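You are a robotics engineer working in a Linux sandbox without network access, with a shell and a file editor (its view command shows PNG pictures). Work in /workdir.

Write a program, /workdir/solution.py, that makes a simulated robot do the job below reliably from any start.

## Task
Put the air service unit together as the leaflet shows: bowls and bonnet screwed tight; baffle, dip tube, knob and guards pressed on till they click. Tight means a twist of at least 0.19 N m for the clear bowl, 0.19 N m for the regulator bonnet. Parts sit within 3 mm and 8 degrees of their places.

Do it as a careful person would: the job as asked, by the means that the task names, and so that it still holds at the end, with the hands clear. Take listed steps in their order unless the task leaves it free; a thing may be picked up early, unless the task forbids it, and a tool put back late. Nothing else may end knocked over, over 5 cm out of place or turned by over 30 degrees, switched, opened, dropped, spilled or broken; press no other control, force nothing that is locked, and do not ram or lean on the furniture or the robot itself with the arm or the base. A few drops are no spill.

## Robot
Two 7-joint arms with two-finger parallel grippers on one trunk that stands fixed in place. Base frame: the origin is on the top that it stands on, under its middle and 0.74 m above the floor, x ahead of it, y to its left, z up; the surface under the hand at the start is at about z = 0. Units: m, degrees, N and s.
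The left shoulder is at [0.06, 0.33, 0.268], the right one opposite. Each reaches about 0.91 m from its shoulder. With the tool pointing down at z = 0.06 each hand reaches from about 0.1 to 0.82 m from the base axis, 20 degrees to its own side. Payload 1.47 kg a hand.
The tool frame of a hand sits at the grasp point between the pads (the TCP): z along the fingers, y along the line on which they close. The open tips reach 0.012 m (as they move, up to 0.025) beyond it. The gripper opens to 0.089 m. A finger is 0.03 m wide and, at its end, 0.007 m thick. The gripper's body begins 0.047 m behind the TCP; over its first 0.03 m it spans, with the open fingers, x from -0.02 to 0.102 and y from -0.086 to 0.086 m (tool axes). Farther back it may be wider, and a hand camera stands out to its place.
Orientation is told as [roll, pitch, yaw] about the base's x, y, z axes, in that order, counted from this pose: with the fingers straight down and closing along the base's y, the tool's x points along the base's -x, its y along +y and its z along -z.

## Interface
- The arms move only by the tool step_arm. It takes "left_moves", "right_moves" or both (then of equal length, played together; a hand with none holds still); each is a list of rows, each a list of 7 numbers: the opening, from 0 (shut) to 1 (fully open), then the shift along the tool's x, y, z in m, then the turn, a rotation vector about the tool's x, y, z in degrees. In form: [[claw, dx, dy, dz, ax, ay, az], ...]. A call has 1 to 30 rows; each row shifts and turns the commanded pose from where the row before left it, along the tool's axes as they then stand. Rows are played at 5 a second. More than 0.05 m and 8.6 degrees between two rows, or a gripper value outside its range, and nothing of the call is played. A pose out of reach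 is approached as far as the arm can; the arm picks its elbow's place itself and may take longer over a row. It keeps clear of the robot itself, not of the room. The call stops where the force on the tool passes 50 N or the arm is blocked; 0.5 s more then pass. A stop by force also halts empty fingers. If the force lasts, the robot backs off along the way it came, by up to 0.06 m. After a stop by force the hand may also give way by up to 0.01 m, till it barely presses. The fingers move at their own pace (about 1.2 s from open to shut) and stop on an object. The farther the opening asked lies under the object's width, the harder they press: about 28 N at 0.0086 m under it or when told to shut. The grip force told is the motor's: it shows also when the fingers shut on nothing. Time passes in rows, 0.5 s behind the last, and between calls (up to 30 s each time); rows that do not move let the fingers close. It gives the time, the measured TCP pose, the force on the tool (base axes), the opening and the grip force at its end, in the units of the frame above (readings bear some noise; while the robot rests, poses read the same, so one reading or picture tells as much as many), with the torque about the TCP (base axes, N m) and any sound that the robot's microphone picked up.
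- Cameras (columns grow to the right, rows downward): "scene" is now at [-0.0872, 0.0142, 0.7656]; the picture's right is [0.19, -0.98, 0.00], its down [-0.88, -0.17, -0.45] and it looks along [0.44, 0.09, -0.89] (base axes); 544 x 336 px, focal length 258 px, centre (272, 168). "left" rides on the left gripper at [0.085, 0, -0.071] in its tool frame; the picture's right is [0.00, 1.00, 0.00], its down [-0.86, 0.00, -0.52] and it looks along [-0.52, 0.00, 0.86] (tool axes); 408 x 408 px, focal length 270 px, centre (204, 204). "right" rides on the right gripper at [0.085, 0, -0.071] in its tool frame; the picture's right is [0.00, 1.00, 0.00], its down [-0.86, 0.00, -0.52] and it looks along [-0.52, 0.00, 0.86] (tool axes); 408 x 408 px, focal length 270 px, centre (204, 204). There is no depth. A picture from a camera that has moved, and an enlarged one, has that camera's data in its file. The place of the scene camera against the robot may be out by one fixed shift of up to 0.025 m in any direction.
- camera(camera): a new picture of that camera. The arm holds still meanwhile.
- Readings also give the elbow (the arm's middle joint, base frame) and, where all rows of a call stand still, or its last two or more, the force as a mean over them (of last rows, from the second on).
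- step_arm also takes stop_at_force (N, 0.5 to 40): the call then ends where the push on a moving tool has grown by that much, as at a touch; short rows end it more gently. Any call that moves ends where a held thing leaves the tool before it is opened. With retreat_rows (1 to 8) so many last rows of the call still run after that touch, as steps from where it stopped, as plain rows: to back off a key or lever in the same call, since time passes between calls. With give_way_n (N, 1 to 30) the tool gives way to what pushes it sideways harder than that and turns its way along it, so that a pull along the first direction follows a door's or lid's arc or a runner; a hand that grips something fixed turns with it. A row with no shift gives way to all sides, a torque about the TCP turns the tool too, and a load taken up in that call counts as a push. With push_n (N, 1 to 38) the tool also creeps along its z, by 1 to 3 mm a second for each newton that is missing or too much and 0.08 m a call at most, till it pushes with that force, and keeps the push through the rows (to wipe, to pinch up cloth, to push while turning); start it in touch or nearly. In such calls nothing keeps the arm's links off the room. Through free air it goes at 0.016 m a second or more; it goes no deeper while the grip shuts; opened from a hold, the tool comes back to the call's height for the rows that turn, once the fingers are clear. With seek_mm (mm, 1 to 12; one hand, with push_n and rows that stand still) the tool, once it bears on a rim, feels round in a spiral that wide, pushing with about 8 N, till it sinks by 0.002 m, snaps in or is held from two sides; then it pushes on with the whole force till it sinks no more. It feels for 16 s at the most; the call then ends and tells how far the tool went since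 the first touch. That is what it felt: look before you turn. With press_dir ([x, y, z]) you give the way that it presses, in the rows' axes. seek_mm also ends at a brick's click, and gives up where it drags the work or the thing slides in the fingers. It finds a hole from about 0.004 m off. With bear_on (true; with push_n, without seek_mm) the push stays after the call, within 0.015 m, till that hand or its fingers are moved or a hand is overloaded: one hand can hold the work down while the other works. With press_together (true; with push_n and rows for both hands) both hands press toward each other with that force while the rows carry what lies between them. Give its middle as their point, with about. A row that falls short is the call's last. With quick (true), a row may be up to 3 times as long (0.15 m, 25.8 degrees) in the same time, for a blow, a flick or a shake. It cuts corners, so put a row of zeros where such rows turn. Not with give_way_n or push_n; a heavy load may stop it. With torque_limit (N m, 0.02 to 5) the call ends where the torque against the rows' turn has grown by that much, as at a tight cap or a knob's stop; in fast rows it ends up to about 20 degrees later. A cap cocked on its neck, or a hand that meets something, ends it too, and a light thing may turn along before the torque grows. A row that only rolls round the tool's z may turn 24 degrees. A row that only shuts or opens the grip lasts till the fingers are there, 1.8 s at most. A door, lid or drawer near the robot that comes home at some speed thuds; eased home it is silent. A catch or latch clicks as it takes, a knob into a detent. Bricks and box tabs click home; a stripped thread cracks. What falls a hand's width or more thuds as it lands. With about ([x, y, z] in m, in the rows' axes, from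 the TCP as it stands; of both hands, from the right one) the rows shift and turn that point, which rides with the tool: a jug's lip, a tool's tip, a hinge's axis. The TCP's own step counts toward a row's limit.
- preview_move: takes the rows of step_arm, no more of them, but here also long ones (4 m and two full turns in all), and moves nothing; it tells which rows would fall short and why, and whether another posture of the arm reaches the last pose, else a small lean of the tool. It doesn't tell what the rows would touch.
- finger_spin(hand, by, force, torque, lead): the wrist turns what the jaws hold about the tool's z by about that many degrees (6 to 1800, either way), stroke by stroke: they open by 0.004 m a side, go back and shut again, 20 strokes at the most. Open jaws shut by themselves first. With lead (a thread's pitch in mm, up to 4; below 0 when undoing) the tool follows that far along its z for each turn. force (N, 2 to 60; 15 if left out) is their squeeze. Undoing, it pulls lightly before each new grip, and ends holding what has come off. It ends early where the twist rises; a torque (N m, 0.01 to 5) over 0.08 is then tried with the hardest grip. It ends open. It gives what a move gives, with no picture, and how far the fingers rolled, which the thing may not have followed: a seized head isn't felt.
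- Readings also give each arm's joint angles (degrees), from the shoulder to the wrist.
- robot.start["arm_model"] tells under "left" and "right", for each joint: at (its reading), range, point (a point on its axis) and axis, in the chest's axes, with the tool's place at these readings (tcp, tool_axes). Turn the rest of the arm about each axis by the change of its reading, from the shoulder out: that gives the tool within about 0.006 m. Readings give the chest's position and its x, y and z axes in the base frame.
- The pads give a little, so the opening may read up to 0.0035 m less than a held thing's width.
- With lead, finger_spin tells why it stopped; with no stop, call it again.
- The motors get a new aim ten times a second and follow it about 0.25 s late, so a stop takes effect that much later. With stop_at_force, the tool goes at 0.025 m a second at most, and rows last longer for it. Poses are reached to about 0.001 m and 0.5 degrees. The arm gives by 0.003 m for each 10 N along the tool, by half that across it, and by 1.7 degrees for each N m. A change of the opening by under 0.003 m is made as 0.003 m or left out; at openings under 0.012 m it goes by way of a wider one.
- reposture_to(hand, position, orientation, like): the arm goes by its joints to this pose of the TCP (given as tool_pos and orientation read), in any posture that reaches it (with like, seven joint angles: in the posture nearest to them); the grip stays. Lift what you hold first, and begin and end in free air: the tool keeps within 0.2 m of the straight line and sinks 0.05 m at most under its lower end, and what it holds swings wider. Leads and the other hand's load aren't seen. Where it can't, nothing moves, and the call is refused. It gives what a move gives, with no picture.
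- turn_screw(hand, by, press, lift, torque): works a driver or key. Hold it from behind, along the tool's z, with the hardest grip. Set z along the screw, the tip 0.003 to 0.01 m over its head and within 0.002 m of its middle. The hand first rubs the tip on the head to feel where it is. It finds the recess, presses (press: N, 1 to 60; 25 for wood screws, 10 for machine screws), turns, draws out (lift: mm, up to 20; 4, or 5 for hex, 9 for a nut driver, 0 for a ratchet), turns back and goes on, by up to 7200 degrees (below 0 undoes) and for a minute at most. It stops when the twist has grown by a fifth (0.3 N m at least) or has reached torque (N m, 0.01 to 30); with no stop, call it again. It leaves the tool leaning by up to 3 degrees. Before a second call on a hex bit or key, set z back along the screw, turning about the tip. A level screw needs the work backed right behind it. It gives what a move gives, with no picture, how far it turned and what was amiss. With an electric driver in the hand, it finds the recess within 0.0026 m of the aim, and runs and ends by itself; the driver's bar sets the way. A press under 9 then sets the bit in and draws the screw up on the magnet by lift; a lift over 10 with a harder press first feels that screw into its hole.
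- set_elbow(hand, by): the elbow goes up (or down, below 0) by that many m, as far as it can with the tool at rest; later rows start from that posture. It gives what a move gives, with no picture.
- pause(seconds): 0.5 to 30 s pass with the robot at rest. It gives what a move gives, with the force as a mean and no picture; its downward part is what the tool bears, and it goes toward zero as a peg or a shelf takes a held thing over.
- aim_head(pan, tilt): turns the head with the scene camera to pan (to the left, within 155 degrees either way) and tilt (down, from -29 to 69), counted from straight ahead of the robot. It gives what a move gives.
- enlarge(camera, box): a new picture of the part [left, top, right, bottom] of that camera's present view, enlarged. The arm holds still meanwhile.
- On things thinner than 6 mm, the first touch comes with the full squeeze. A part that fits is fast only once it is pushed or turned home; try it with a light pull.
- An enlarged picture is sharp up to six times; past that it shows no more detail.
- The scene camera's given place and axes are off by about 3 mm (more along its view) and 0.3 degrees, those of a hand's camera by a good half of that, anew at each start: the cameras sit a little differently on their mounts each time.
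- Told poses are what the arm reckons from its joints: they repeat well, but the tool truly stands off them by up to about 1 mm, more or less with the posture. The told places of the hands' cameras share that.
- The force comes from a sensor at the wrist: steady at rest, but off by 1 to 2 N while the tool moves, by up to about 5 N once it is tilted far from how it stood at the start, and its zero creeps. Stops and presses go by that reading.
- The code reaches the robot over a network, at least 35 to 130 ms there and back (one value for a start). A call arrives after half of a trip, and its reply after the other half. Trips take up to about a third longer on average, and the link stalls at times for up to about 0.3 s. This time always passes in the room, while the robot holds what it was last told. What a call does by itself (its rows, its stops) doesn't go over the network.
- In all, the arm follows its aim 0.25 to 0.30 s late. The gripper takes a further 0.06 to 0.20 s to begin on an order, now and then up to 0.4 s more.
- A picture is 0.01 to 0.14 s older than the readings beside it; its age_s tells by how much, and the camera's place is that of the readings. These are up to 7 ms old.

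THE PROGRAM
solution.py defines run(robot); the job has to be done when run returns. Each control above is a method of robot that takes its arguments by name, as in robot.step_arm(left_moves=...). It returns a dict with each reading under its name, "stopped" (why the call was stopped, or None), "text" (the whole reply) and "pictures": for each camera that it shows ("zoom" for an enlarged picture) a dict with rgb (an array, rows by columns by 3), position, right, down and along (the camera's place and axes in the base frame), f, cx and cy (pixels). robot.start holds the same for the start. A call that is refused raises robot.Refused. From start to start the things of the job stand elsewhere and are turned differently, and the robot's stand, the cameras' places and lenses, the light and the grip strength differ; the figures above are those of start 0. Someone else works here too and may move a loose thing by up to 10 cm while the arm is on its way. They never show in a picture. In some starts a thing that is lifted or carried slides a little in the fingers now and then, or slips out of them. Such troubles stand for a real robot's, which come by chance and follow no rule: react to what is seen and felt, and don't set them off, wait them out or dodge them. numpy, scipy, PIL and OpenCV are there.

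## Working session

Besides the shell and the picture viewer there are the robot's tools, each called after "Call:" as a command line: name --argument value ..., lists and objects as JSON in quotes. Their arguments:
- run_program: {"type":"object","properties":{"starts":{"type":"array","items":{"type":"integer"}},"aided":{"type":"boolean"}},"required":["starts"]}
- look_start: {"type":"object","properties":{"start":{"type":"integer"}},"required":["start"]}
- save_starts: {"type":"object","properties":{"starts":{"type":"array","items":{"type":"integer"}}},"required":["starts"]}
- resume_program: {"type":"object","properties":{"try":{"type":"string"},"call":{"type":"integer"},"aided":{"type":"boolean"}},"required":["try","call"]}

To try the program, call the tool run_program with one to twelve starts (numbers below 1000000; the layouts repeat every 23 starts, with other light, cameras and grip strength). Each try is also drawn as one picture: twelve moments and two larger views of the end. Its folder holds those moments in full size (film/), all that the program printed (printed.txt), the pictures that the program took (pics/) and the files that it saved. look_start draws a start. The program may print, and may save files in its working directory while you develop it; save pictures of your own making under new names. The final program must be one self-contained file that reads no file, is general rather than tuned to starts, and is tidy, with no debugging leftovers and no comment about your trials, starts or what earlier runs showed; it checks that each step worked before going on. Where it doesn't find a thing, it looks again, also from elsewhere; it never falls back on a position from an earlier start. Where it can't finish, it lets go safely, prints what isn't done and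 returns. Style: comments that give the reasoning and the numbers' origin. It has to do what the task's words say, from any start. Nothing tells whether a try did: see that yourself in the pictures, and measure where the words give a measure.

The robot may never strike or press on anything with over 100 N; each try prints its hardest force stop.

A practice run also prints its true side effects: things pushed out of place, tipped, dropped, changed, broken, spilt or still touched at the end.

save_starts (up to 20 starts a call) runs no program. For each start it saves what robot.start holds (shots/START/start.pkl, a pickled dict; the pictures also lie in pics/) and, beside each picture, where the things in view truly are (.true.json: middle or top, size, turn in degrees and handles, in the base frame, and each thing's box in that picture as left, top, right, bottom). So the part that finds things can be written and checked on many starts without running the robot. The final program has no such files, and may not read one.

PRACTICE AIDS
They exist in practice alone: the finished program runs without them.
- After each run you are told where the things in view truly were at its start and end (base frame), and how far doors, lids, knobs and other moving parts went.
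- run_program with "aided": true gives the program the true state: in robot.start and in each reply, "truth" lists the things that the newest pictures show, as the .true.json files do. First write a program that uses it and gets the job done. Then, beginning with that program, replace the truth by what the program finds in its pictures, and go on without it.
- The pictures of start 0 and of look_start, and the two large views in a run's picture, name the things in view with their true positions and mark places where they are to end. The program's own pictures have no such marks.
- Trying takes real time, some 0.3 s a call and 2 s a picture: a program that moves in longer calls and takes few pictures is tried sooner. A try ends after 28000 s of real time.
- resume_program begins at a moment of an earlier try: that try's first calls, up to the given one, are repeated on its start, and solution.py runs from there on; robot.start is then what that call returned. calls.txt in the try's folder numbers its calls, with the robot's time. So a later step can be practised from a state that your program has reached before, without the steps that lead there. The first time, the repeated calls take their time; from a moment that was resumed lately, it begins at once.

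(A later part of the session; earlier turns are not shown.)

```bash
cd /workdir; ls; wc -l src/*; cat build.sh; cat src/70_plan.py
```

```text
__pycache__
build.sh
dev
pics
runs
shots
solution.py
src
start0
tmp
   146 src/10_geometry.py
   165 src/20_parts.py
   196 src/30_edges.py
    91 src/40_room.py
   461 src/50_arm.py
   302 src/55_seeing.py
    91 src/60_setup.py
    74 src/65_bench.py
   335 src/70_plan.py
   204 src/80_handling.py
   207 src/90_job.py
  2272 total
#!/bin/bash
# ./build.sh final            -> stand-alone program
# ./build.sh dev/log.py ...   -> with logging and extras
cd /workdir
if [ "$1" = final ]; then cat src/*.py | grep -v '#DEV$' | grep -vE '^\s*(log|keep|keep_blob|truth|save_state)\(' > solution.py
else cat src/*.py "$@" > solution.py; fi
python3 -m py_compile solution.py && wc -l solution.py
# ---------------------------------------------------------------- planning grips

MARGIN = 0.014   # the fingers come down this much wider than what they are to take
NARROW = 0.008   # or this much, in a tight spot
LEANS = range(-45, 76, 15)   # of the hand; with its camera low it can lean less
YAWS = range(0, 360, 15)
ROLLS = range(-32, 33, 8)


def cheapest(options):
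    return sorted(options, key=lambda option: option.cost)


def slanted(degrees):
    """In the tool's axes, the direction that leans that far from the wrist toward the camera."""
    return np.array([math.sin(math.radians(degrees)), 0, -math.cos(math.radians(degrees))])


@dataclass
class Grip:
    """A part's foot and axis in the tool's axes, the width between the pads, and how sure it is."""
    base: np.ndarray
    axis: np.ndarray
    gap: float
    cost: float = 0.0

    def tool_at(self, base, axes):
        return base - axes @ self.base


def upright_grip(kind):
    gap = 2 * kind.shape.widest(kind.hold, kind.shape.height)
    return Grip((tip_reach(gap) + kind.hold) * Z, -Z, gap)


@cache
def pad_places(kind, slant):
    """Grips with the part's axis at this slant, surest first. The pads have to bear on a good
    length of the widest thing between them, also when they land 1.5 mm off."""
    shape, axis, error = kind.shape, slanted(slant), 1.5 * MM
    levels = np.arange(0.5 * MM, shape.height, MM)
    radii, across = shape.radius_at(levels), np.linspace(-1, 1, 9)
    spine = levels[:, None] * axis
    section = (spine[:, None] + (radii[:, None] * across)[..., None] * slanted(slant + 90)).reshape(-1, 3)
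    thickness = (radii[:, None] * np.sqrt(1 - across ** 2)).ravel()
    low, high = spine.min(0) - 0.012, spine.max(0) + 0.03
    grips = []
    for x in np.arange(low[0], high[0] - 0.016, 2 * MM):
        for z in np.arange(low[2], high[2], MM):
            half = thickness[(np.abs(section[:, 0] - x) < 0.015 + error) & (section[:, 2] < z + error)].max(initial=0)
            borne = ((radii > half - 0.3 * MM) & (np.abs(spine[:, 0] - x) < 0.015 - error)
                     & (spine[:, 2] < z - error) & (spine[:, 2] > z - 0.03))
            if borne.sum() >= min(5, (radii > half - 0.3 * MM).sum()):   # 5 mm, or all of a thin rim
                centre = spine[borne].mean(0)
                cost = (6 / borne.sum() + abs(centre[0] - x) * 20 + norm(centre - shape.bulk * axis) * 10
                        + max(0, 0.010 - (z - centre[2])) * 40)
                grips.append(Grip(np.array([-x, 0, tip_reach(2 * half) - z]), axis, round(2 * half, 4), cost))
    return cheapest(grips)


@cache
def floor_balls(gap):
    """The gripper's balls, grown by what they are to keep off the table: 1 mm for the fingers,
    9 mm for the rest."""
    balls = gripper_balls(gap)
    balls[:, 3] += np.where(balls[:, 2] < -0.04, 0.009, 0.001)
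    return balls


def lowest(gap, ups):
    """How far under the TCP the gripper needs room, if these directions of the tool point up."""
    return (floor_balls(gap)[:, 3] - ups @ floor_balls(gap)[:, :3].T).max(-1)


def comes_off(kind, grip, gap, rise):
    """Whether the hand, opened this far, can make this move (in its axes) without touching the part."""
    balls = gripper_balls(gap)
    way = balls[:, :3] + np.linspace(0, 1, 10)[:, None, None] * rise
    return (distance_to(kind.shape.solids(grip.base, grip.axis), way) - balls[:, 3]).min() > 0.3 * (gap - grip.gap)


@cache
def find_grips(kind, slant, leans, tight):
    """Grips at this slant that keep off the table at each of the hand's leans, and from which the
    open hand can rise: the surest, at least 15 mm apart, and for a tight spot also those that
    hold the part farthest out toward each edge of the pads."""
    def free(grip):
        return all(comes_off(kind, grip, grip.gap + MARGIN, HOVER * slanted(lean)) for lean in leans)

    ups = np.array([slanted(lean) for lean in leans])
    lifts = np.array([kind.shape.lift(turn(Y, slant - lean) @ Z) for lean in leans])
    places = [grip for grip in pad_places(kind, slant) if (lifts - ups @ grip.base > lowest(grip.gap, ups)).all()]
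    found = []
    for grip in places:
        if (not found or grip.cost < found[0].cost + 0.7) and all(abs((grip.base - other.base) @ grip.axis) > 0.015 for other in found):
            found += [grip] * free(grip)
    for gap in {grip.gap for grip in found} if tight else ():
        for side in (-90, -45, 135, 180, -135, 90):
            outward = sorted((grip for grip in places if grip.gap == gap), key=lambda grip: grip.cost - 400 * grip.base @ slanted(side))
            grip = next(filter(free, outward))
            found += [grip] * all(norm(grip.base - other.base) > 0.002 for other in found)
    return found


@cache
def turnings(kind, now, raising, tight):
    """Ways to take a part that rests at the tilt `now` and put it down again, either as it lay or
    nearer to upright: (cost, lean, lean at the putting down, grip). Close over the mat the hand
    can't lean far enough to stand a small part up. Let go within two thirds of the way to its
    tipping point, the part drops into its rest by itself."""
    landings, found = {now: 0}, []
    if raising:
        tipping = {rest: kind.shape.tipping(rest) for rest in kind.rests if rest < now}
        landings = {rest + past: 2 * past / tipping[rest] + 2 * (rest > 0)
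                    for rest in tipping for past in range(0, 2 * tipping[rest] // 3 + 1, 4)}
    for lean in LEANS:
        for sense in (1, -1) if now else (1,):
            ways = []
            for tilt, cost in landings.items():
                down = lean + sense * (now - tilt)
                grips = find_grips(kind, lean + sense * now, (lean, down), tight) if -50 < down < 80 else []
                ways += [(cost + (lean ** 2 + down ** 2) / 6000, down, grips)] * bool(grips)
            for cost, down, grips in sorted(ways, key=lambda way: way[0] + way[2][0].cost)[:1]:
                found += [(cost, lean, down, grip) for grip in grips]
    return found


@cache
def pushing_poses(height):
    """Poses in which the shut fingers' broad or narrow side pushes a part of this height along x,
    with its back at the origin: their costs, positions and axes. The hand may lean any way that
    leaves that side square to the push. A part that is met high up may topple, and one that is met
    within 8 mm of the fingers' edge may slip round it."""
    balls, found = gripper_balls(0), []
    for pitch, roll, yaw in product((-40, -20, 0, 20), range(-60, 61, 15), YAWS[::6]):
        axes = turn(Y, pitch) @ turn(X, roll) @ leaning(0, yaw)
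        position = (lowest(0, axes[2]) + MM) * Z
        x, y, z = (position + balls[:, :3] @ axes.T).T
        fronts = np.where(z - balls[:, 3] < height, x + balls[:, 3], -1)
        touching = fronts > fronts.max() - MM
        if balls[fronts.argmax(), 2] > 0:
            left, right = y[touching].max(), y[touching].min()
            cost = (pitch ** 2 + roll ** 2) / 6000 + 2 * (z[touching].min() > 0.011)
            found += [(cost + 250 * max(0, 0.008 - min(left - side, side - right)), position - [fronts.max(), side, 0], axes)
                      for side in np.linspace(right, left, 2 + round((left - right) / 0.003))]
    return [np.array(values) for values in zip(*found)]


@dataclass
class Pick:
    """One way to take a part that lies at `end` (foot and axis): the hand, opened to `gap`, comes
    to `posture` and goes down by `rise`, while the other one waits at `stow`. If `lean_down` is
    not None, the part is to be put down again at that lean. If `sweep` is not None, the shut
    fingers come down beside the part and only push it that far."""
    cost: float
    part: Part
    end: tuple
    hand: Hand
    grip: Grip
    gap: float
    lean: float
    axes: np.ndarray
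    rise: np.ndarray
    posture: np.ndarray
    stow: np.ndarray
    lean_down: float = None
    sweep: np.ndarray = None

    def position(self):
        return self.grip.tool_at(self.end[0], self.axes)


class Planner:
    """Finds how to get a part into the upright grip. One that lies, or that can't be reached from
    straight above, is first taken with a leaning hand and stood on a free spot."""

    def __init__(self, room, hands):
        self.room, self.hands = room, hands
        self.failures = []   # the picks that went wrong

    def failed(self, position, axes):
        """A cost for the picks much like this one that have gone wrong: within 30 mm and some 25
        degrees. It is partly left to chance, so that a new attempt differs a little from the last."""
        alike = sum(norm(position - pick.position()) < 0.03 and norm(axes - pick.axes) < 0.6 for pick in self.failures)
        return alike * DICE.uniform(1, 2)

    def picks(self, part, base, axis, grip, lean, tight):
        """The best way for each hand to take the part in this pose, with this grip and lean. In a
        tight spot the fingers open less, and may come in slantwise or rolled round a lying part."""
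        gap, solids = grip.gap + (NARROW if tight else MARGIN), self.room.solids(part)
        if abs(axis[2]) > 0.99:
            axes = np.array([leaning(lean, yaw) for yaw in YAWS])
        else:
            toward_camera = (leaning(lean, 0) @ grip.axis)[0] > 0
            facing = leaning(lean, math.degrees(math.atan2(axis[1], axis[0])) + (0 if toward_camera else 180))
            axes = np.array([turn(axis, roll) @ facing for roll in (ROLLS if tight else [0])])
        rises = np.tile(HOVER * Z, (len(axes), 1))
        if tight:
            slantwise = [HOVER * unit(Z - facing[:, 2]) for facing in axes]
            axes, rises = np.vstack([axes, axes]), np.vstack([rises, slantwise])
            fits = grip.tool_at(base, axes)[:, 2] > np.maximum(lowest(gap, axes[:, 2]), lowest(grip.gap, axes[:, 2])) - 0.5 * MM
            free = cache(lambda rise: comes_off(part.kind, grip, gap, np.array(rise)))
            fits &= [free(tuple((rise @ facing).round(4))) for rise, facing in zip(rises, axes)]
            axes, rises = axes[fits], rises[fits]
        positions, found = grip.tool_at(base, axes), []
        for hand in self.hands if len(axes) else ():
            # It counts against a pick if something would stand between the camera and the part.
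            sight = np.linspace(positions + axes @ hand.camera[0], base + axis * part.shape.height / 2, 20)
            blind = distance_to(solids, sight).min(0) < 0.008
            options = [Pick(cost + grip.cost + blind[k] + self.failed(positions[k], axes[k]), part, (base, axis), hand,
                            grip, gap, lean, axes[k], rises[k], posture, stow)
                       for cost, k, posture, stow in hand.approaches(positions, axes, gripper_balls(gap), solids, rises, tight)]
            found += cheapest(options)[:1]
        return found

    def changes(self, part, base, axis, raising, tight=False):
        """Ways to take the part from this pose and put it down elsewhere, raised or as it lay."""
        kind, ends, found = part.kind, [(base, axis)], []
        if kind.reversible and abs(axis[2]) < 0.99:
            ends.append((base + kind.shape.height * axis, -axis))
        for base, axis in ends:
            for cost, lean, lean_down, grip in turnings(kind, round(angle(axis, Z)), raising, tight):
                for pick in self.picks(part, base, axis, grip, lean, tight):
                    pick.cost, pick.lean_down = pick.cost + cost, lean_down
                    found.append(pick)
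        return cheapest(found)

    def sweeps(self, part):
        """Ways to push the part into the open, and rather toward the unit than away from it."""
        solids, balls, tries = self.room.solids(part), gripper_balls(0), []
        around = solids + self.hands[0].robot_solids()
        skin, middle = part.shape.surface(part.base, part.axis).reshape(-1, 3), flat(part.middle())
        costs, places, facings = pushing_poses(round(skin[:, 2].max(), 2))
        for yaw in YAWS:
            way, lengths = heading(yaw), np.arange(0, 0.25, 0.02)
            space = distance_to(around, skin + lengths[:, None, None] * way, 0.05).min(1)
            open_way = np.minimum.accumulate(space) > min(space[0], 0.004) - 0.0015
            gains = open_way * ((space - space[0]) * 60 - lengths * (6 - 4 * way @ unit(self.room.origin - middle)))
            if gains.max() > 0.1:
                behind = middle + (((skin - middle) @ way).min() - 0.007) * way
                positions, axes = behind + places @ turn(Z, yaw).T, turn(Z, yaw) @ facings
                slack = self.hands[0].tool_slack(positions, axes, balls, solids)
                tries += [(costs[k] - gains.max() + self.failed(positions[k], axes[k]), max(0, 0.015 - slack[k]) * 120,
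                           positions[k], axes[k], lengths[gains.argmax()] * way) for k in np.flatnonzero(slack > 0.002)]
        tries.sort(key=lambda each: each[0] + each[1])
        found = []
        for first in range(0, len(tries), 60):   # the arms' postures are slow to find
            costs, _, positions, axes, sweeps = map(np.array, zip(*tries[first:first + 60]))
            rises = np.array([HOVER * unit(Z - facing[:, 2]) for facing in axes])
            for hand in self.hands:
                for cost, k, posture, stow in hand.approaches(positions, axes, balls, solids, rises, True, sweeps):
                    grip = Grip((part.base - positions[k]) @ axes[k], part.axis @ axes[k], 0)
                    found.append(Pick(cost + costs[k], part, (part.base, part.axis), hand, grip, 0, 0, axes[k], rises[k],
                                      posture, stow, sweep=sweeps[k]))
            if found and cheapest(found)[0].cost < costs[-1] + 2.5 + first / 300:
                break
        return found

    def free_spots(self, part, near, count=14):
        """Spots on the mat with room round them, near a point and spread out. A part that falls can
        roll some 0.2 m, so those near the mat's two open edges are shunned."""
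        (front, right), (back, left) = self.room.mat
        grid = np.mgrid[front + 0.2:back - 0.1:0.02, right + 0.1:left - 0.1:0.02, 0:1].reshape(3, -1).T
        spots, inside = self.room.place(grid), (grid[:, :2] - [front, right]).min(1)
        columns = spots[:, None] + np.array([0.005, 0.05, 0.1])[:, None] * Z
        feet = [Rod(flat(hand.chain.points[0]), hand.chain.points[1], 0.15) for hand in self.hands]
        space = distance_to(self.room.solids(part) + self.hands[0].robot_solids() + feet, columns, 0.11).min(1)
        cost = (np.linalg.norm(spots - flat(near), axis=1) * 3 + (0.11 - space) * 25 + np.maximum(0, 0.27 - inside) * 15
                + 99 * (space < part.shape.radius + 0.02))
        chosen = []
        for k in np.argsort(cost):
            if len(chosen) < count and cost[k] < 99 and all(norm(spots[k] - spots[other]) > 0.07 for other in chosen):
                chosen.append(k)
        return spots[chosen], cost[chosen]

    def put_down(self, part, hand, grip, lean, near, hover=HOVER):
        """Ways to put the part down at this lean so that it can be taken further from there, best
        first: the tool's position, axes and posture `hover` above the spot."""
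        spots, costs = self.free_spots(part, near)
        axes = np.array([leaning(lean, yaw) for yaw in YAWS[::2]] * len(spots))
        spots, costs = (np.repeat(values, len(YAWS[::2]), 0) for values in (spots, costs))
        directions = axes @ grip.axis
        bases = spots + part.shape.lift(directions[0]) * Z - directions * [1, 1, 0] * part.shape.height / 2
        positions = bases - axes @ grip.base
        held = part.shape.surface(grip.base, grip.axis, 10).reshape(-1, 3)
        balls = np.vstack([gripper_balls(grip.gap + MARGIN), np.hstack([held, np.full((len(held), 1), 0.012)])])
        ways = hand.approaches(positions, axes, balls, self.room.solids(part), hover * Z)
        ways.sort(key=lambda way: way[0] + costs[way[1]])
        onward, found = {}, {}
        for cost, k, posture, _ in ways:
            pose = (*spots[k], *directions[k].round(2))
            # Onward picks are slow to find, so a few will do; a good one that leans costs about 1.
            enough = found and (len(onward) > 10 or min(found.values())[0] < cost + costs[k] + 1)
            if pose not in onward and not enough and len(onward) < 40:
                onward[pose] = self.onward(part, *part.kind.settled(bases[k], directions[k]))
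            if onward.get(pose) and k not in found:
                found[k] = cost + costs[k] + onward[pose][0].cost, k, posture
        return [(positions[k] + hover * Z, axes[k], posture) for _, k, posture in sorted(found.values())]

    def onward(self, part, base, axis):
        """The picks that bring a part in this pose nearer to the upright grip."""
        if axis[2] > 0.99:
            return cheapest(self.picks(part, base, Z, upright_grip(part.kind), 0, False))
        return self.changes(part, base, axis, True)

    def carries(self, parts, tight):
        """The untried picks that just take one of these parts to a better spot."""
        return [pick for part in parts for pick in self.changes(part, part.base, part.axis, False, tight)
                if not self.failed(pick.position(), pick.axes)]

    def candidates(self, parts):
        """Lists of picks for these like parts, from the plainest to the last resort. The more picks
        have gone wrong on a spot, the sooner the part is moved from it by other means."""
        def tried_less_than(times):
            return [part for part in parts if sum(norm(pick.end[0] - part.base) < 0.02 for pick in self.failures) < times]

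        yield [pick for part in tried_less_than(3) for pick in self.onward(part, part.base, part.axis)]
        yield self.carries(tried_less_than(5), False)
        yield self.carries(tried_less_than(2), True)
        yield [pick for part in parts for pick in self.sweeps(part)]
        yield self.carries([other for other in self.room.loose() if other not in parts
                            and any(norm(other.middle() - part.middle()) < 0.12 for part in parts)], True)
        yield [pick for part in parts for pick in self.changes(part, part.base, part.axis, False, True)]

    def plan(self, parts):
        """The best pick among these like parts."""
        for picks in self.candidates(parts):
            for pick in sorted(picks, key=lambda pick: pick.cost + (pick.lean_down is not None))[:6]:
                if pick.lean_down is None or self.put_down(pick.part, pick.hand, pick.grip, pick.lean_down, pick.end[0]):
                    return pick
        for part in parts:
            part.lose()   # it may have been misjudged
        raise Trouble(f"no way to take the {parts[0].kind.name}")
```

```bash
cd /workdir; cat src/50_arm.py
```

```text
# ---------------------------------------------------------------- the arms

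FULL_GAP = 0.089
HALF_FINGER = 0.016   # half a finger's width
HOVER = 0.09          # the hand comes straight down on things from this far above them
TOUCH = 4.0           # N; above what the force reading is off by while the tool moves
LEG = 36              # degrees that a joint turns at most in one move through free air
SWINGS = (0, -35, 35, -70, 70)   # the elbow's places that are tried
DICE = np.random.default_rng(0)


def tip_reach(gap):
    """How far the tips stand beyond the TCP: the fingers swing on links 55 mm long, and reach
    farthest (25.7 mm) at an opening of 18 mm."""
    return 0.0257 - 0.055 + math.sqrt(0.055 ** 2 - ((gap - 0.018) / 2) ** 2)


def gripper_balls(gap):
    """Balls (x, y, z, radius in the tool's axes) that fill the gripper at this opening."""
    tip, pad = tip_reach(gap), gap / 2
    knuckle = (0.048 + 0.36 * gap, -0.040 - 0.33 * gap)
    side = [(x, pad + 0.0035, tip - z, 0.004) for x in np.linspace(-0.013, 0.013, 5)
            for z in (0.003, 0.009, 0.016, 0.024, 0.033, 0.042)]
    side += [(0, pad + 0.007, tip - z, 0.008) for z in (0.018, 0.028, 0.038)]
    side += [(0, y, z, 0.012) for y, z in spaced((pad + 0.009, tip - 0.047), knuckle, 4)]
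    side += [(x, y, -0.055, 0.009) for x in (-0.015, 0.015) for y in (0.008, 0.025, 0.042)]
    side += [(0, 0.030, -0.072, 0.025), (0, 0.022, -0.100, 0.032), (0, 0.015, -0.130, 0.037)]
    middle = [(0, 0, -0.072, 0.025), (-0.045, 0, -0.099, 0.027),   # palm, and the box on its back
              (0.094, 0, -0.081, 0.021), (0.07, 0, -0.097, 0.01), (0.05, 0, -0.11, 0.01)]   # camera
    return np.vstack([side, np.array(side) * [1, -1, 1, 1], middle])


def leaning(lean, yaw):
    """Tool axes with the camera toward the heading `yaw` and its side raised by `lean`."""
    return turn(Z, yaw) @ turn(Y, -lean) @ frame(-Z, X)


def carried(balls, positions, axes):
    """The centres of tool-fixed balls for a batch of tool poses."""
    return positions[:, None] + balls[:, :3] @ axes.transpose(0, 2, 1)


def nearest(a, a_radii, b, b_radii):
    """The least gap between two sets of balls, for each member of a batch."""
    square = (a * a).sum(-1)[..., :, None] + (b * b).sum(-1)[..., None, :] - 2 * a @ np.swapaxes(b, -1, -2)
    return (np.sqrt(np.maximum(square, 0)) - a_radii[:, None] - b_radii).min((-1, -2))


class Chain:
    """An arm's joints, from the model that the robot tells; works on batches of postures."""

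    UPPER, FORE, WRIST, ELBOW = slice(7, 13), slice(13, 26), slice(26, 31), slice(7, 20)   # of its balls

    def __init__(self, start, side):
        model, chest = start["arm_model"][side], np.array(start["chest axes"]).T
        self.at, (self.low, self.high) = np.array(model["at"]), np.array(model["range"]).T
        self.points = np.array(model["point"]) @ chest.T + start["chest position"]
        self.joints = np.array([unit(a) for a in model["axis"]]) @ chest.T
        self.tcp = chest @ model["tcp"] + start["chest position"]
        self.tool = Rotation.from_matrix(chest @ np.array(model["tool_axes"]).T).as_matrix()
        self.mirror = -1 if side == "left" else 1

    def forward(self, postures):
        """Joint points, joint axes, TCP and tool axes."""
        postures = np.atleast_2d(postures)
        rotation, shift = np.tile(np.eye(3), (len(postures), 1, 1)), np.zeros((len(postures), 3))
        points, joints = np.empty((2, len(postures), 7, 3))
        for j, (point, joint) in enumerate(zip(self.points, self.joints)):
            points[:, j], joints[:, j] = rotation @ point + shift, rotation @ joint
            by, cross = np.radians(postures[:, j] - self.at[j])[:, None, None], np.cross(np.eye(3), joint)
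            rotation = rotation @ (np.eye(3) + np.sin(by) * cross + (1 - np.cos(by)) * (cross @ cross))
            shift = points[:, j] - rotation @ point
        return points, joints, rotation @ self.tcp + shift, rotation @ self.tool

    def solve(self, positions, axes, postures, rounds=25):
        """Damped Newton steps to these tool poses. The third joint, which swings the elbow, is kept."""
        postures, free = np.array(postures, float), [0, 1, 3, 4, 5, 6]
        for _ in range(rounds):
            points, joints, tcp, tool = self.forward(postures)
            twist = Rotation.from_matrix(axes @ tool.transpose(0, 2, 1)).as_rotvec()
            miss = np.hstack([positions - tcp, 0.3 * twist])
            slopes = np.concatenate([np.cross(joints, tcp[:, None] - points), 0.3 * joints], 2)[:, free]
            step = np.linalg.solve(slopes @ slopes.transpose(0, 2, 1) + 1e-4 * np.eye(6), slopes @ miss[..., None])[..., 0]
            postures[:, free] += np.degrees(step / np.maximum(1, 2 * np.abs(step).max(1, keepdims=True)))
        postures[:, ::2] = (postures[:, ::2] + 180) % 360 - 180
        inside = ((postures > self.low + 6) & (postures < self.high - 6)).all(1)
        return postures, inside & (np.linalg.norm(miss, axis=1) < 5e-4)

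    def postures(self, positions, axes, swings):
        """Elbow-up postures that reach these poses, and the number of the pose that each reaches."""
        wrists = positions - 0.25 * axes[:, :, 2] - self.points[0]
        bearings = self.mirror * np.degrees(np.arctan2(wrists[:, 1], wrists[:, 0]))
        seeds = [(bearing - s, -10, s, 125, roll, 65, 0) for bearing in bearings for s in swings for roll in (-45, 45)]
        which = np.repeat(np.arange(len(positions)), 2 * len(swings))
        found, good = self.solve(positions[which], axes[which], seeds)
        good[1::2] &= ~(good[::2] & (np.abs(found[::2] - found[1::2]).max(1) < 2))
        return found[good], which[good]

    def balls(self, postures):
        """Balls that fill the arm (the links sit beside their joints), and the tool's pose."""
        points, joints, tcp, tool = self.forward(postures)
        shoulder, elbow, wrist, flange = points[:, 1], points[:, 3], points[:, 4], points[:, 6]
        up, fore = (points[:, 2] - shoulder) / 0.293, joints[:, 4] * self.mirror
        a, b, c = (joints[:, j] * self.mirror for j in (1, 3, 5))
        links = [(shoulder - 0.23 * Z, shoulder, 0.052, 6), (shoulder - 0.02 * a, shoulder, 0.052, 1),
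                 (shoulder + 0.085 * a, shoulder + 0.085 * a + 0.12 * up, 0.052, 3),
                 (shoulder + 0.13 * up, shoulder + 0.23 * up, 0.052, 3),
                 (elbow + 0.02 * b, elbow - 0.085 * b, 0.052, 3),
                 (elbow - 0.08 * b + 0.05 * fore, wrist - 0.25 * fore - 0.075 * b, 0.05, 2),
                 (wrist - 0.26 * fore, wrist - 0.14 * fore, 0.045, 4),
                 (wrist - 0.11 * fore - 0.045 * c, wrist - 0.07 * c, 0.04, 4),
                 (wrist, flange - 0.095 * tool[:, :, 2], 0.047, 3), (flange - 0.05 * tool[:, :, 2], flange, 0.042, 2)]
        centres = np.stack([p + k * (q - p) for p, q, _, n in links for k in np.linspace(0, 1, n)], 1)
        return centres, np.concatenate([[r] * n for _, _, r, n in links]), tcp, tool


class Hand:
    """One arm with its gripper and camera. `aim` is the commanded pose, which the robot keeps from
    call to call; the tool itself rests up to a millimetre off it."""

    def __init__(self, link, side):
        self.link, self.side, self.chain = link, side, Chain(link.reply, side)
        self.room = self.other = self.part = self.pick = None
        self.parked, self.stows = None, []   # where it waits, and the postures in which it could
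        self.aim, self.opening = self.pose, FULL_GAP
        self.fix, self.stations = np.zeros(6), None
        self.lens = Picture(link.reply["pictures"][side])
        position, axes = self.pose
        self.camera = axes.T @ (self.lens.eye - position), axes.T @ self.lens.axes

    def reading(self, name):
        return np.array(self.link.reply[f"{self.side}_{name}"], float)

    @property
    def pose(self):
        turned = Rotation.from_euler("xyz", self.reading("orientation"), degrees=True)
        return self.reading("tool_pos"), turned.as_matrix() @ TOOL_DOWN

    @property
    def posture(self):
        return self.reading("joint angles")

    @property
    def gap(self):
        return float(self.reading("finger_gap"))

    def held(self):
        """Where the held part's foot is, and its axis."""
        position, axes = self.pose
        return position + axes @ self.part.grip.base, axes @ self.part.grip.axis

    def holds(self):
        return self.part is not None and self.gap > self.part.kind.squeeze(self.part.grip.gap)[1]

    def check_hold(self):
        if not self.holds():
            raise Trouble(f"the {self.part.kind.name} slipped out of the fingers")

    # -- seeing

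    def view(self, pose=None):
        position, axes = self.pose if pose is None else pose
        return View(position + axes @ self.camera[0], axes @ self.camera[1], self.lens.f,
                    self.lens.middle, self.lens.size, self.fix)

    def look(self, points=None, box=None):
        """A picture from this hand, enlarged round the points or to the box if either is given. The
        camera's told place is off by a millimetre or two in a way that doesn't turn with the hand,
        so it is reckoned from the tool's instead."""
        picture = self.link.picture(self.side, box if points is None else self.view().box_round(points))
        picture.told_eye = self.pose[0] + picture.told_axes @ self.camera[1].T @ self.camera[0]
        picture.mount(self.fix)
        return picture

    def fingers(self):
        position, axes = self.pose
        tip, pad = tip_reach(self.gap), self.gap / 2
        return [Box((-HALF_FINGER, y, -0.05), (HALF_FINGER, y + 0.010, tip), position, axes)
                for y in (pad, -pad - 0.010)]

    def in_the_way(self):
        """Clouds of points whose hulls hide the gripper, and what it holds, in its own pictures."""
        position, axes = self.pose
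        tip, pad = tip_reach(self.gap), self.gap / 2
        finger = [(pad, tip), (pad + 0.008, tip), (pad, tip - 0.05), (pad + 0.015, tip - 0.05), (pad + 0.015, tip - 0.014)]
        links = [(pad, tip - 0.05), (pad + 0.004, tip - 0.034), (pad + 0.02, tip - 0.034), (0.004, -0.06),
                 (0.064 + 0.36 * self.gap, -0.032 - 0.33 * self.gap), (0.064 + 0.36 * self.gap, -0.08), (0.004, -0.08)]
        clouds = [[(x, side * y, z) for y, z in outline for x in (-half, half)]
                  for outline, half in ((finger, HALF_FINGER), (links, 0.02)) for side in (1, -1)]
        held = self.part.shape.solids(*self.held()) if self.part else []
        return [position + np.array(cloud) @ axes.T for cloud in clouds] + [solid.points() for solid in held]

    # -- keeping clear

    def robot_solids(self):
        """The mast, and the arms' columns with their feet and the plugs behind them."""
        feet = [flat(hand.chain.points[0]) for hand in (self, self.other)]
        return MAST + [solid for foot in feet for solid in (
            Rod(foot, foot + 0.16 * Z, 0.054), Rod(foot, foot + 0.012 * Z, 0.063), Box((-0.115, -0.03, 0), (0, 0.03, 0.065), foot))]

    def tool_balls(self, gap=None):
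        balls = gripper_balls(self.gap if gap is None else gap)
        if self.part is None:
            return balls
        points = self.part.shape.surface(self.part.grip.base, self.part.grip.axis, 10).reshape(-1, 3)
        if self.part.slid:   # it may have swung any way between the pads
            points = np.vstack([points @ turn(Y, swung) for swung in range(-90, 91, 30)])[::3]
            points = points[points[:, 2] > -0.04]
        return np.vstack([balls, np.hstack([points, np.full((len(points), 1), 2 * MM)])])

    def body(self, posture=None, with_tool=True):
        """The centres and radii of all this arm's balls."""
        centres, radii, tcp, tool = self.chain.balls(self.posture if posture is None else posture)
        balls = self.tool_balls()[:None if with_tool else 0]
        return np.vstack([centres[0], carried(balls, tcp, tool)[0]]), np.concatenate([radii, balls[:, 3]])

    def tool_slack(self, positions, axes, balls, solids):
        """How far the gripper stays from the solids and the robot's stand at each of these poses."""
        centres = carried(balls, positions, axes)
        gaps = np.minimum(distance_to(solids, centres), distance_to(self.robot_solids(), centres) - 0.005)
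        return (gaps - balls[:, 3]).min(1)

    def arm_slack(self, postures, balls, stows):
        """How far the arm stays from the room, from itself and from the other arm in each of these
        postures, less a margin for the coarseness of its balls. The elbow gets 30 mm, since the
        robot sets it up to that far from where it is asked to, and a wall doesn't give."""
        centres, radii, tcp, tool = self.chain.balls(postures)
        moving, wrist, inner = slice(Chain.UPPER.start, None), Chain.WRIST, slice(0, Chain.UPPER.stop)
        margins = np.full(len(radii), 0.008)
        margins[Chain.ELBOW] = 0.03
        gaps = np.minimum(distance_to(self.room.solids(), centres[:, moving], 0.15) - margins[moving],
                          distance_to(MAST + [TABLE], centres[:, moving], 0.15) - 0.008)
        slack = (gaps - radii[moving]).min(1)
        coarse = balls[(balls[:, 3] > 5 * MM) | (np.arange(len(balls)) % 3 == 0)]
        hand = np.concatenate([centres[:, wrist], carried(coarse, tcp, tool)], 1)
        sizes = np.concatenate([radii[wrist], coarse[:, 3]])
        slack = np.minimum(slack, nearest(hand, sizes, centres[:, inner], radii[inner]) - 0.012)
        slack = np.minimum(slack, nearest(hand[:, 5:], sizes[5:], centres[:, Chain.FORE], radii[Chain.FORE]) - 0.012)
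        whole = np.concatenate([centres[:, Chain.UPPER.start:wrist.start], hand], 1)
        sizes = np.concatenate([radii[Chain.UPPER.start:wrist.start], sizes])
        return np.minimum(slack, [nearest(whole, sizes, *self.other.body(stow)) - 0.012 for stow in stows])

    def slack(self, postures, gap=None):
        balls = self.tool_balls(gap)
        _, _, tcp, tool = self.chain.forward(postures)
        return np.minimum(self.arm_slack(postures, balls, [self.other.posture])[0],
                          self.tool_slack(tcp, tool, balls, self.room.solids() + [TABLE]))

    def strain(self, postures):
        """A cost for postures that are twisted, stretched, near a joint's end, near a singular wrist or far away."""
        room_left = np.minimum(postures - self.chain.low, self.chain.high - postures)
        return (np.abs(postures[:, 2]) / 150 + np.maximum(0, np.abs(postures[:, 4]) - 70) / 60
                + np.maximum(0, 20 - room_left).sum(1) / 15 + np.maximum(0, 20 - np.abs(postures[:, 5])) / 20
                + np.maximum(0, 75 - postures[:, 3]) / 25 + np.abs(postures - self.posture).max(1) / 600)

    def options(self, positions, axes, swings=SWINGS, gap=None, least=0.015):
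        """Clear postures for free-air poses: (cost, number of the pose, posture), best first."""
        postures, which = self.chain.postures(np.array(positions), np.array(axes), swings)
        if not len(postures):
            return []
        slack = self.slack(postures, gap)
        cost = self.strain(postures) + np.maximum(0, 0.04 - slack) * 25
        return [(cost[i], which[i], postures[i]) for i in np.argsort(cost) if slack[i] > least]

    def approaches(self, positions, axes, balls, solids, rises=HOVER * Z, tight=False, sweeps=None):
        """Ways of coming down on these poses from `rises` above them, and of going on by `sweeps`,
        while the other hand waits: (cost, number of the pose, posture above it, the other's
        posture), best first. The robot's own guard holds an arm back at a slack of 5 mm or so;
        only a tight spot is worth trying that."""
        way = [positions + share * rises for share in np.linspace(1, 0, 5)]
        if sweeps is not None:
            way += [positions + share * sweeps for share in np.linspace(0, 1, 13)[1:]]
            way += [way[-1] + share * rises for share in np.linspace(0, 1, 5)[1:]]
        slack = np.ones(len(positions))
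        for points in way[4:] + way[:4]:
            clear = np.flatnonzero(slack > 0.002)
            if len(clear):
                slack[clear] = np.minimum(slack[clear], self.tool_slack(points[clear], axes[clear], balls, solids))
        clear = np.flatnonzero(slack > (0.002 if tight else 0.004))
        above, which = self.chain.postures(way[0][clear], axes[clear], SWINGS) if len(clear) else ([], [])
        if not len(above):
            return []
        which, stows = clear[which], self.other.stows if tight else [self.other.parked]
        postures, good = [above], True
        for points in way[4::4]:
            reached, solved = self.chain.solve(points[which], axes[which], postures[-1], rounds=8)
            good &= solved & (np.abs(reached - postures[-1]).max(1) < 45)
            postures.append(reached)
        spare = np.min([self.arm_slack(each, balls, stows) for each in postures], 0).clip(max=0.04)
        stow, spare = spare.argmax(0), spare.max(0)
        good &= spare > (0 if tight else 0.015)
        cost = (np.mean([self.strain(each) for each in postures], 0) + (0.04 - spare) * 25
                + np.maximum(0, 0.015 - spare) * 150 + np.maximum(0, 0.015 - slack[which]) * 120)
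        return [(cost[i], which[i], above[i], stows[stow[i]]) for i in np.argsort(cost) if good[i]]

    # -- moving through free air

    def route(self, goal):
        """A chain of postures to the goal with clear joint-space lines between them. The lines of a
        random road map are checked only as the shortest way comes to need them."""
        start, pace = self.posture, np.array([0.5, 0.5, 0.35, 0.4, 0.25, 0.25, 0.1]) * math.pi / 180
        ends = self.slack(np.array([start, goal]))

        def clear(a, b):
            way = spaced(a, b, int(np.abs(b - a) @ pace / 0.012) + 2)
            need = np.minimum(0.02, np.minimum(ends[0] - 0.002 + 0.05 * np.abs(way - start) @ pace,
                                               ends[1] - 0.002 + 0.05 * np.abs(way - goal) @ pace))
            return (self.slack(way) > need).all()

        if clear(start, goal):
            return [goal]
        _, _, tcp, tool = self.chain.forward(np.array([start, goal] * 2))
        lifted, good = self.chain.solve(tcp + np.outer([0.07, 0.07, 0.16, 0.16], Z), tool, [start, goal] * 2)
        for spread in (15, 30, 50, 20, 40):
            nodes = start + DICE.random((90, 1)) * (goal - start) + DICE.normal(0, spread, (90, 7))
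            nodes = np.clip(nodes - [0, 0, 0, spread / 2, 0, 0, 0], self.chain.low + 8, self.chain.high - 8)
            nodes = np.vstack([start, goal, lifted[good], nodes[self.slack(nodes) > 0.025]])
            length, known = np.abs(nodes[:, None] - nodes) @ pace + 0.15, set()
            for _ in range(150):
                before = dijkstra(length, indices=1, return_predecessors=True)[1]
                if before[0] < 0:
                    break
                way = [0]
                while way[-1] != 1:
                    way.append(before[way[-1]])
                for a, b in zip(way, way[1:]):
                    if (a, b) not in known and not clear(nodes[a], nodes[b]):
                        length[a, b] = length[b, a] = 0
                        break
                    known.add((a, b))
                else:
                    return list(nodes[way[1:]])
        raise NoWay(f"the {self.side} arm finds no clear way")

    def travel(self, goal, pose=None):
        """Go to a posture; `pose` is the tool's exact pose there. On a long move the robot strays
        from the joints' straight line by a hand's width and more, so the route is given in legs."""
        route = [self.posture] + self.route(goal)
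        legs = [leg for a, b in zip(route, route[1:]) for leg in spaced(a, b, 2 + int(np.abs(b - a).max() / LEG))[1:]]
        for leg in legs:
            _, _, tcp, tool = self.chain.forward(leg)
            if not self.reposture(*(pose if pose and leg is legs[-1] else (tcp[0], tool[0])), leg):
                raise NoWay(f"the robot won't move its {self.side} arm that way")

    def travel_to_any(self, ways):
        """Go to the first of these (position, axes, posture) to which there is a way."""
        for position, axes, posture in ways[:5]:
            try:
                return self.travel(posture, (position, axes))
            except NoWay:
                continue
        raise NoWay(f"the {self.side} hand can't get where it should")

    def reposture(self, position, axes, posture):
        """One joint-space line; tells whether the robot took it."""
        angles = Rotation.from_matrix(axes @ TOOL_DOWN).as_euler("xyz", degrees=True)
        try:
            self.link.call("reposture_to", hand=self.side, position=position.tolist(),
                           orientation=angles.tolist(), like=posture.tolist())
        except Trouble:
            return False
        if self.link.reply["stopped"] or norm(self.pose[0] - position) > 0.01:
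            self.aim = self.pose
            if self.part:
                self.check_hold()
            raise Trouble(f"the {self.side} arm was stopped on its way")
        self.aim = position, axes
        return True

    def go(self, positions, axes, costs=None, **how):
        """Go to the best of these free-air poses that can be reached."""
        options = self.options(positions, axes, **how)
        if costs is not None:
            options.sort(key=lambda option: option[0] + costs[option[1]])
        self.travel_to_any([(positions[k], axes[k], posture) for _, k, posture in options])

    # -- moving along straight lines

    def rows(self, position, axes, step):
        start, facing = self.aim
        twist = Rotation.from_matrix(facing.T @ axes).as_rotvec(degrees=True)
        count = max(1, math.ceil(norm(position - start) / step), math.ceil(norm(twist) / 7))
        each, rows = Rotation.from_rotvec(twist / count, degrees=True).as_matrix(), []
        for _ in range(count):
            rows.append([self.opening / FULL_GAP, *(facing.T @ (position - start) / count), *(twist / count)])
            facing = facing @ each
        return np.array(rows).tolist()

    def play(self, rows, **how):
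        return self.link.call("step_arm", **{f"{self.side}_moves": rows}, **how)

    def move(self, position, axes=None, step=0.02, **how):
        """Move in a straight line; tells whether the tool got there without being stopped."""
        start, axes = self.aim[0], self.aim[1] if axes is None else axes
        rows = self.rows(position, axes, step)
        for first in range(0, len(rows), 30):
            if self.play(rows[first:first + 30], **how)["stopped"]:
                # A stop leaves the aim on the line, as far along as the tool got.
                way = (position - start) / max(norm(position - start), 1e-9)
                along = start + way * np.dot(self.pose[0] - start, way)
                self.aim = (along, axes) if angle(axes[:, 0], self.pose[1][:, 0]) < 1 else self.pose
                break
        else:
            self.aim = position, axes
        if norm(self.pose[0] - self.aim[0]) > 0.012:
            self.aim = self.pose
            return False
        return not self.link.reply["stopped"]

    def feel(self, position, axes=None, step=0.005):
        """Move slowly, and stop at a touch; tells whether the way was free."""
        return self.move(position, axes, step, stop_at_force=TOUCH)

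    @contextmanager
    def dipping(self, up=Z):
        """Whatever happens meanwhile, the hand comes up again to this height, the given way."""
        height = self.aim[0][2]
        try:
            yield
        finally:
            self.move(self.aim[0] + up * (height - self.aim[0][2]) / up[2], step=0.015)

    def still(self, rows, **how):
        return self.play([[self.opening / FULL_GAP, 0, 0, 0, 0, 0, 0]] * rows, **how)

    def open(self, gap):
        before, self.opening = self.opening, float(np.clip(gap, 0, FULL_GAP))
        if self.opening != before:
            self.still(1)

    def push(self, force, rows, **how):
        """Creep along the fingers till they push with this force."""
        self.still(rows, push_n=force, **how)
        self.aim = self.pose[0], self.aim[1]


class Link:
    """The robot's controls, with the newest reply and the sounds heard so far."""

    def __init__(self, robot):
        self.robot, self.reply, self.sounds = robot, robot.start, []

    def call(self, control, **arguments):
        try:
            reply = getattr(self.robot, control)(**arguments)
        except self.robot.Refused as refusal:
            raise Trouble(f"{control} was refused: {refusal}") from None
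        self.reply = {**self.reply, **reply}
        if reply.get("heard"):
            self.sounds.append(str(reply["heard"]))
        return reply

    def clicked(self, since):
        return any("snap" in sound or "click" in sound for sound in self.sounds[since:])

    def picture(self, camera, box=None):
        if box is None:
            return Picture(self.call("camera", camera=camera)["pictures"][camera])
        return Picture(self.call("enlarge", camera=camera, box=box)["pictures"]["zoom"])
```

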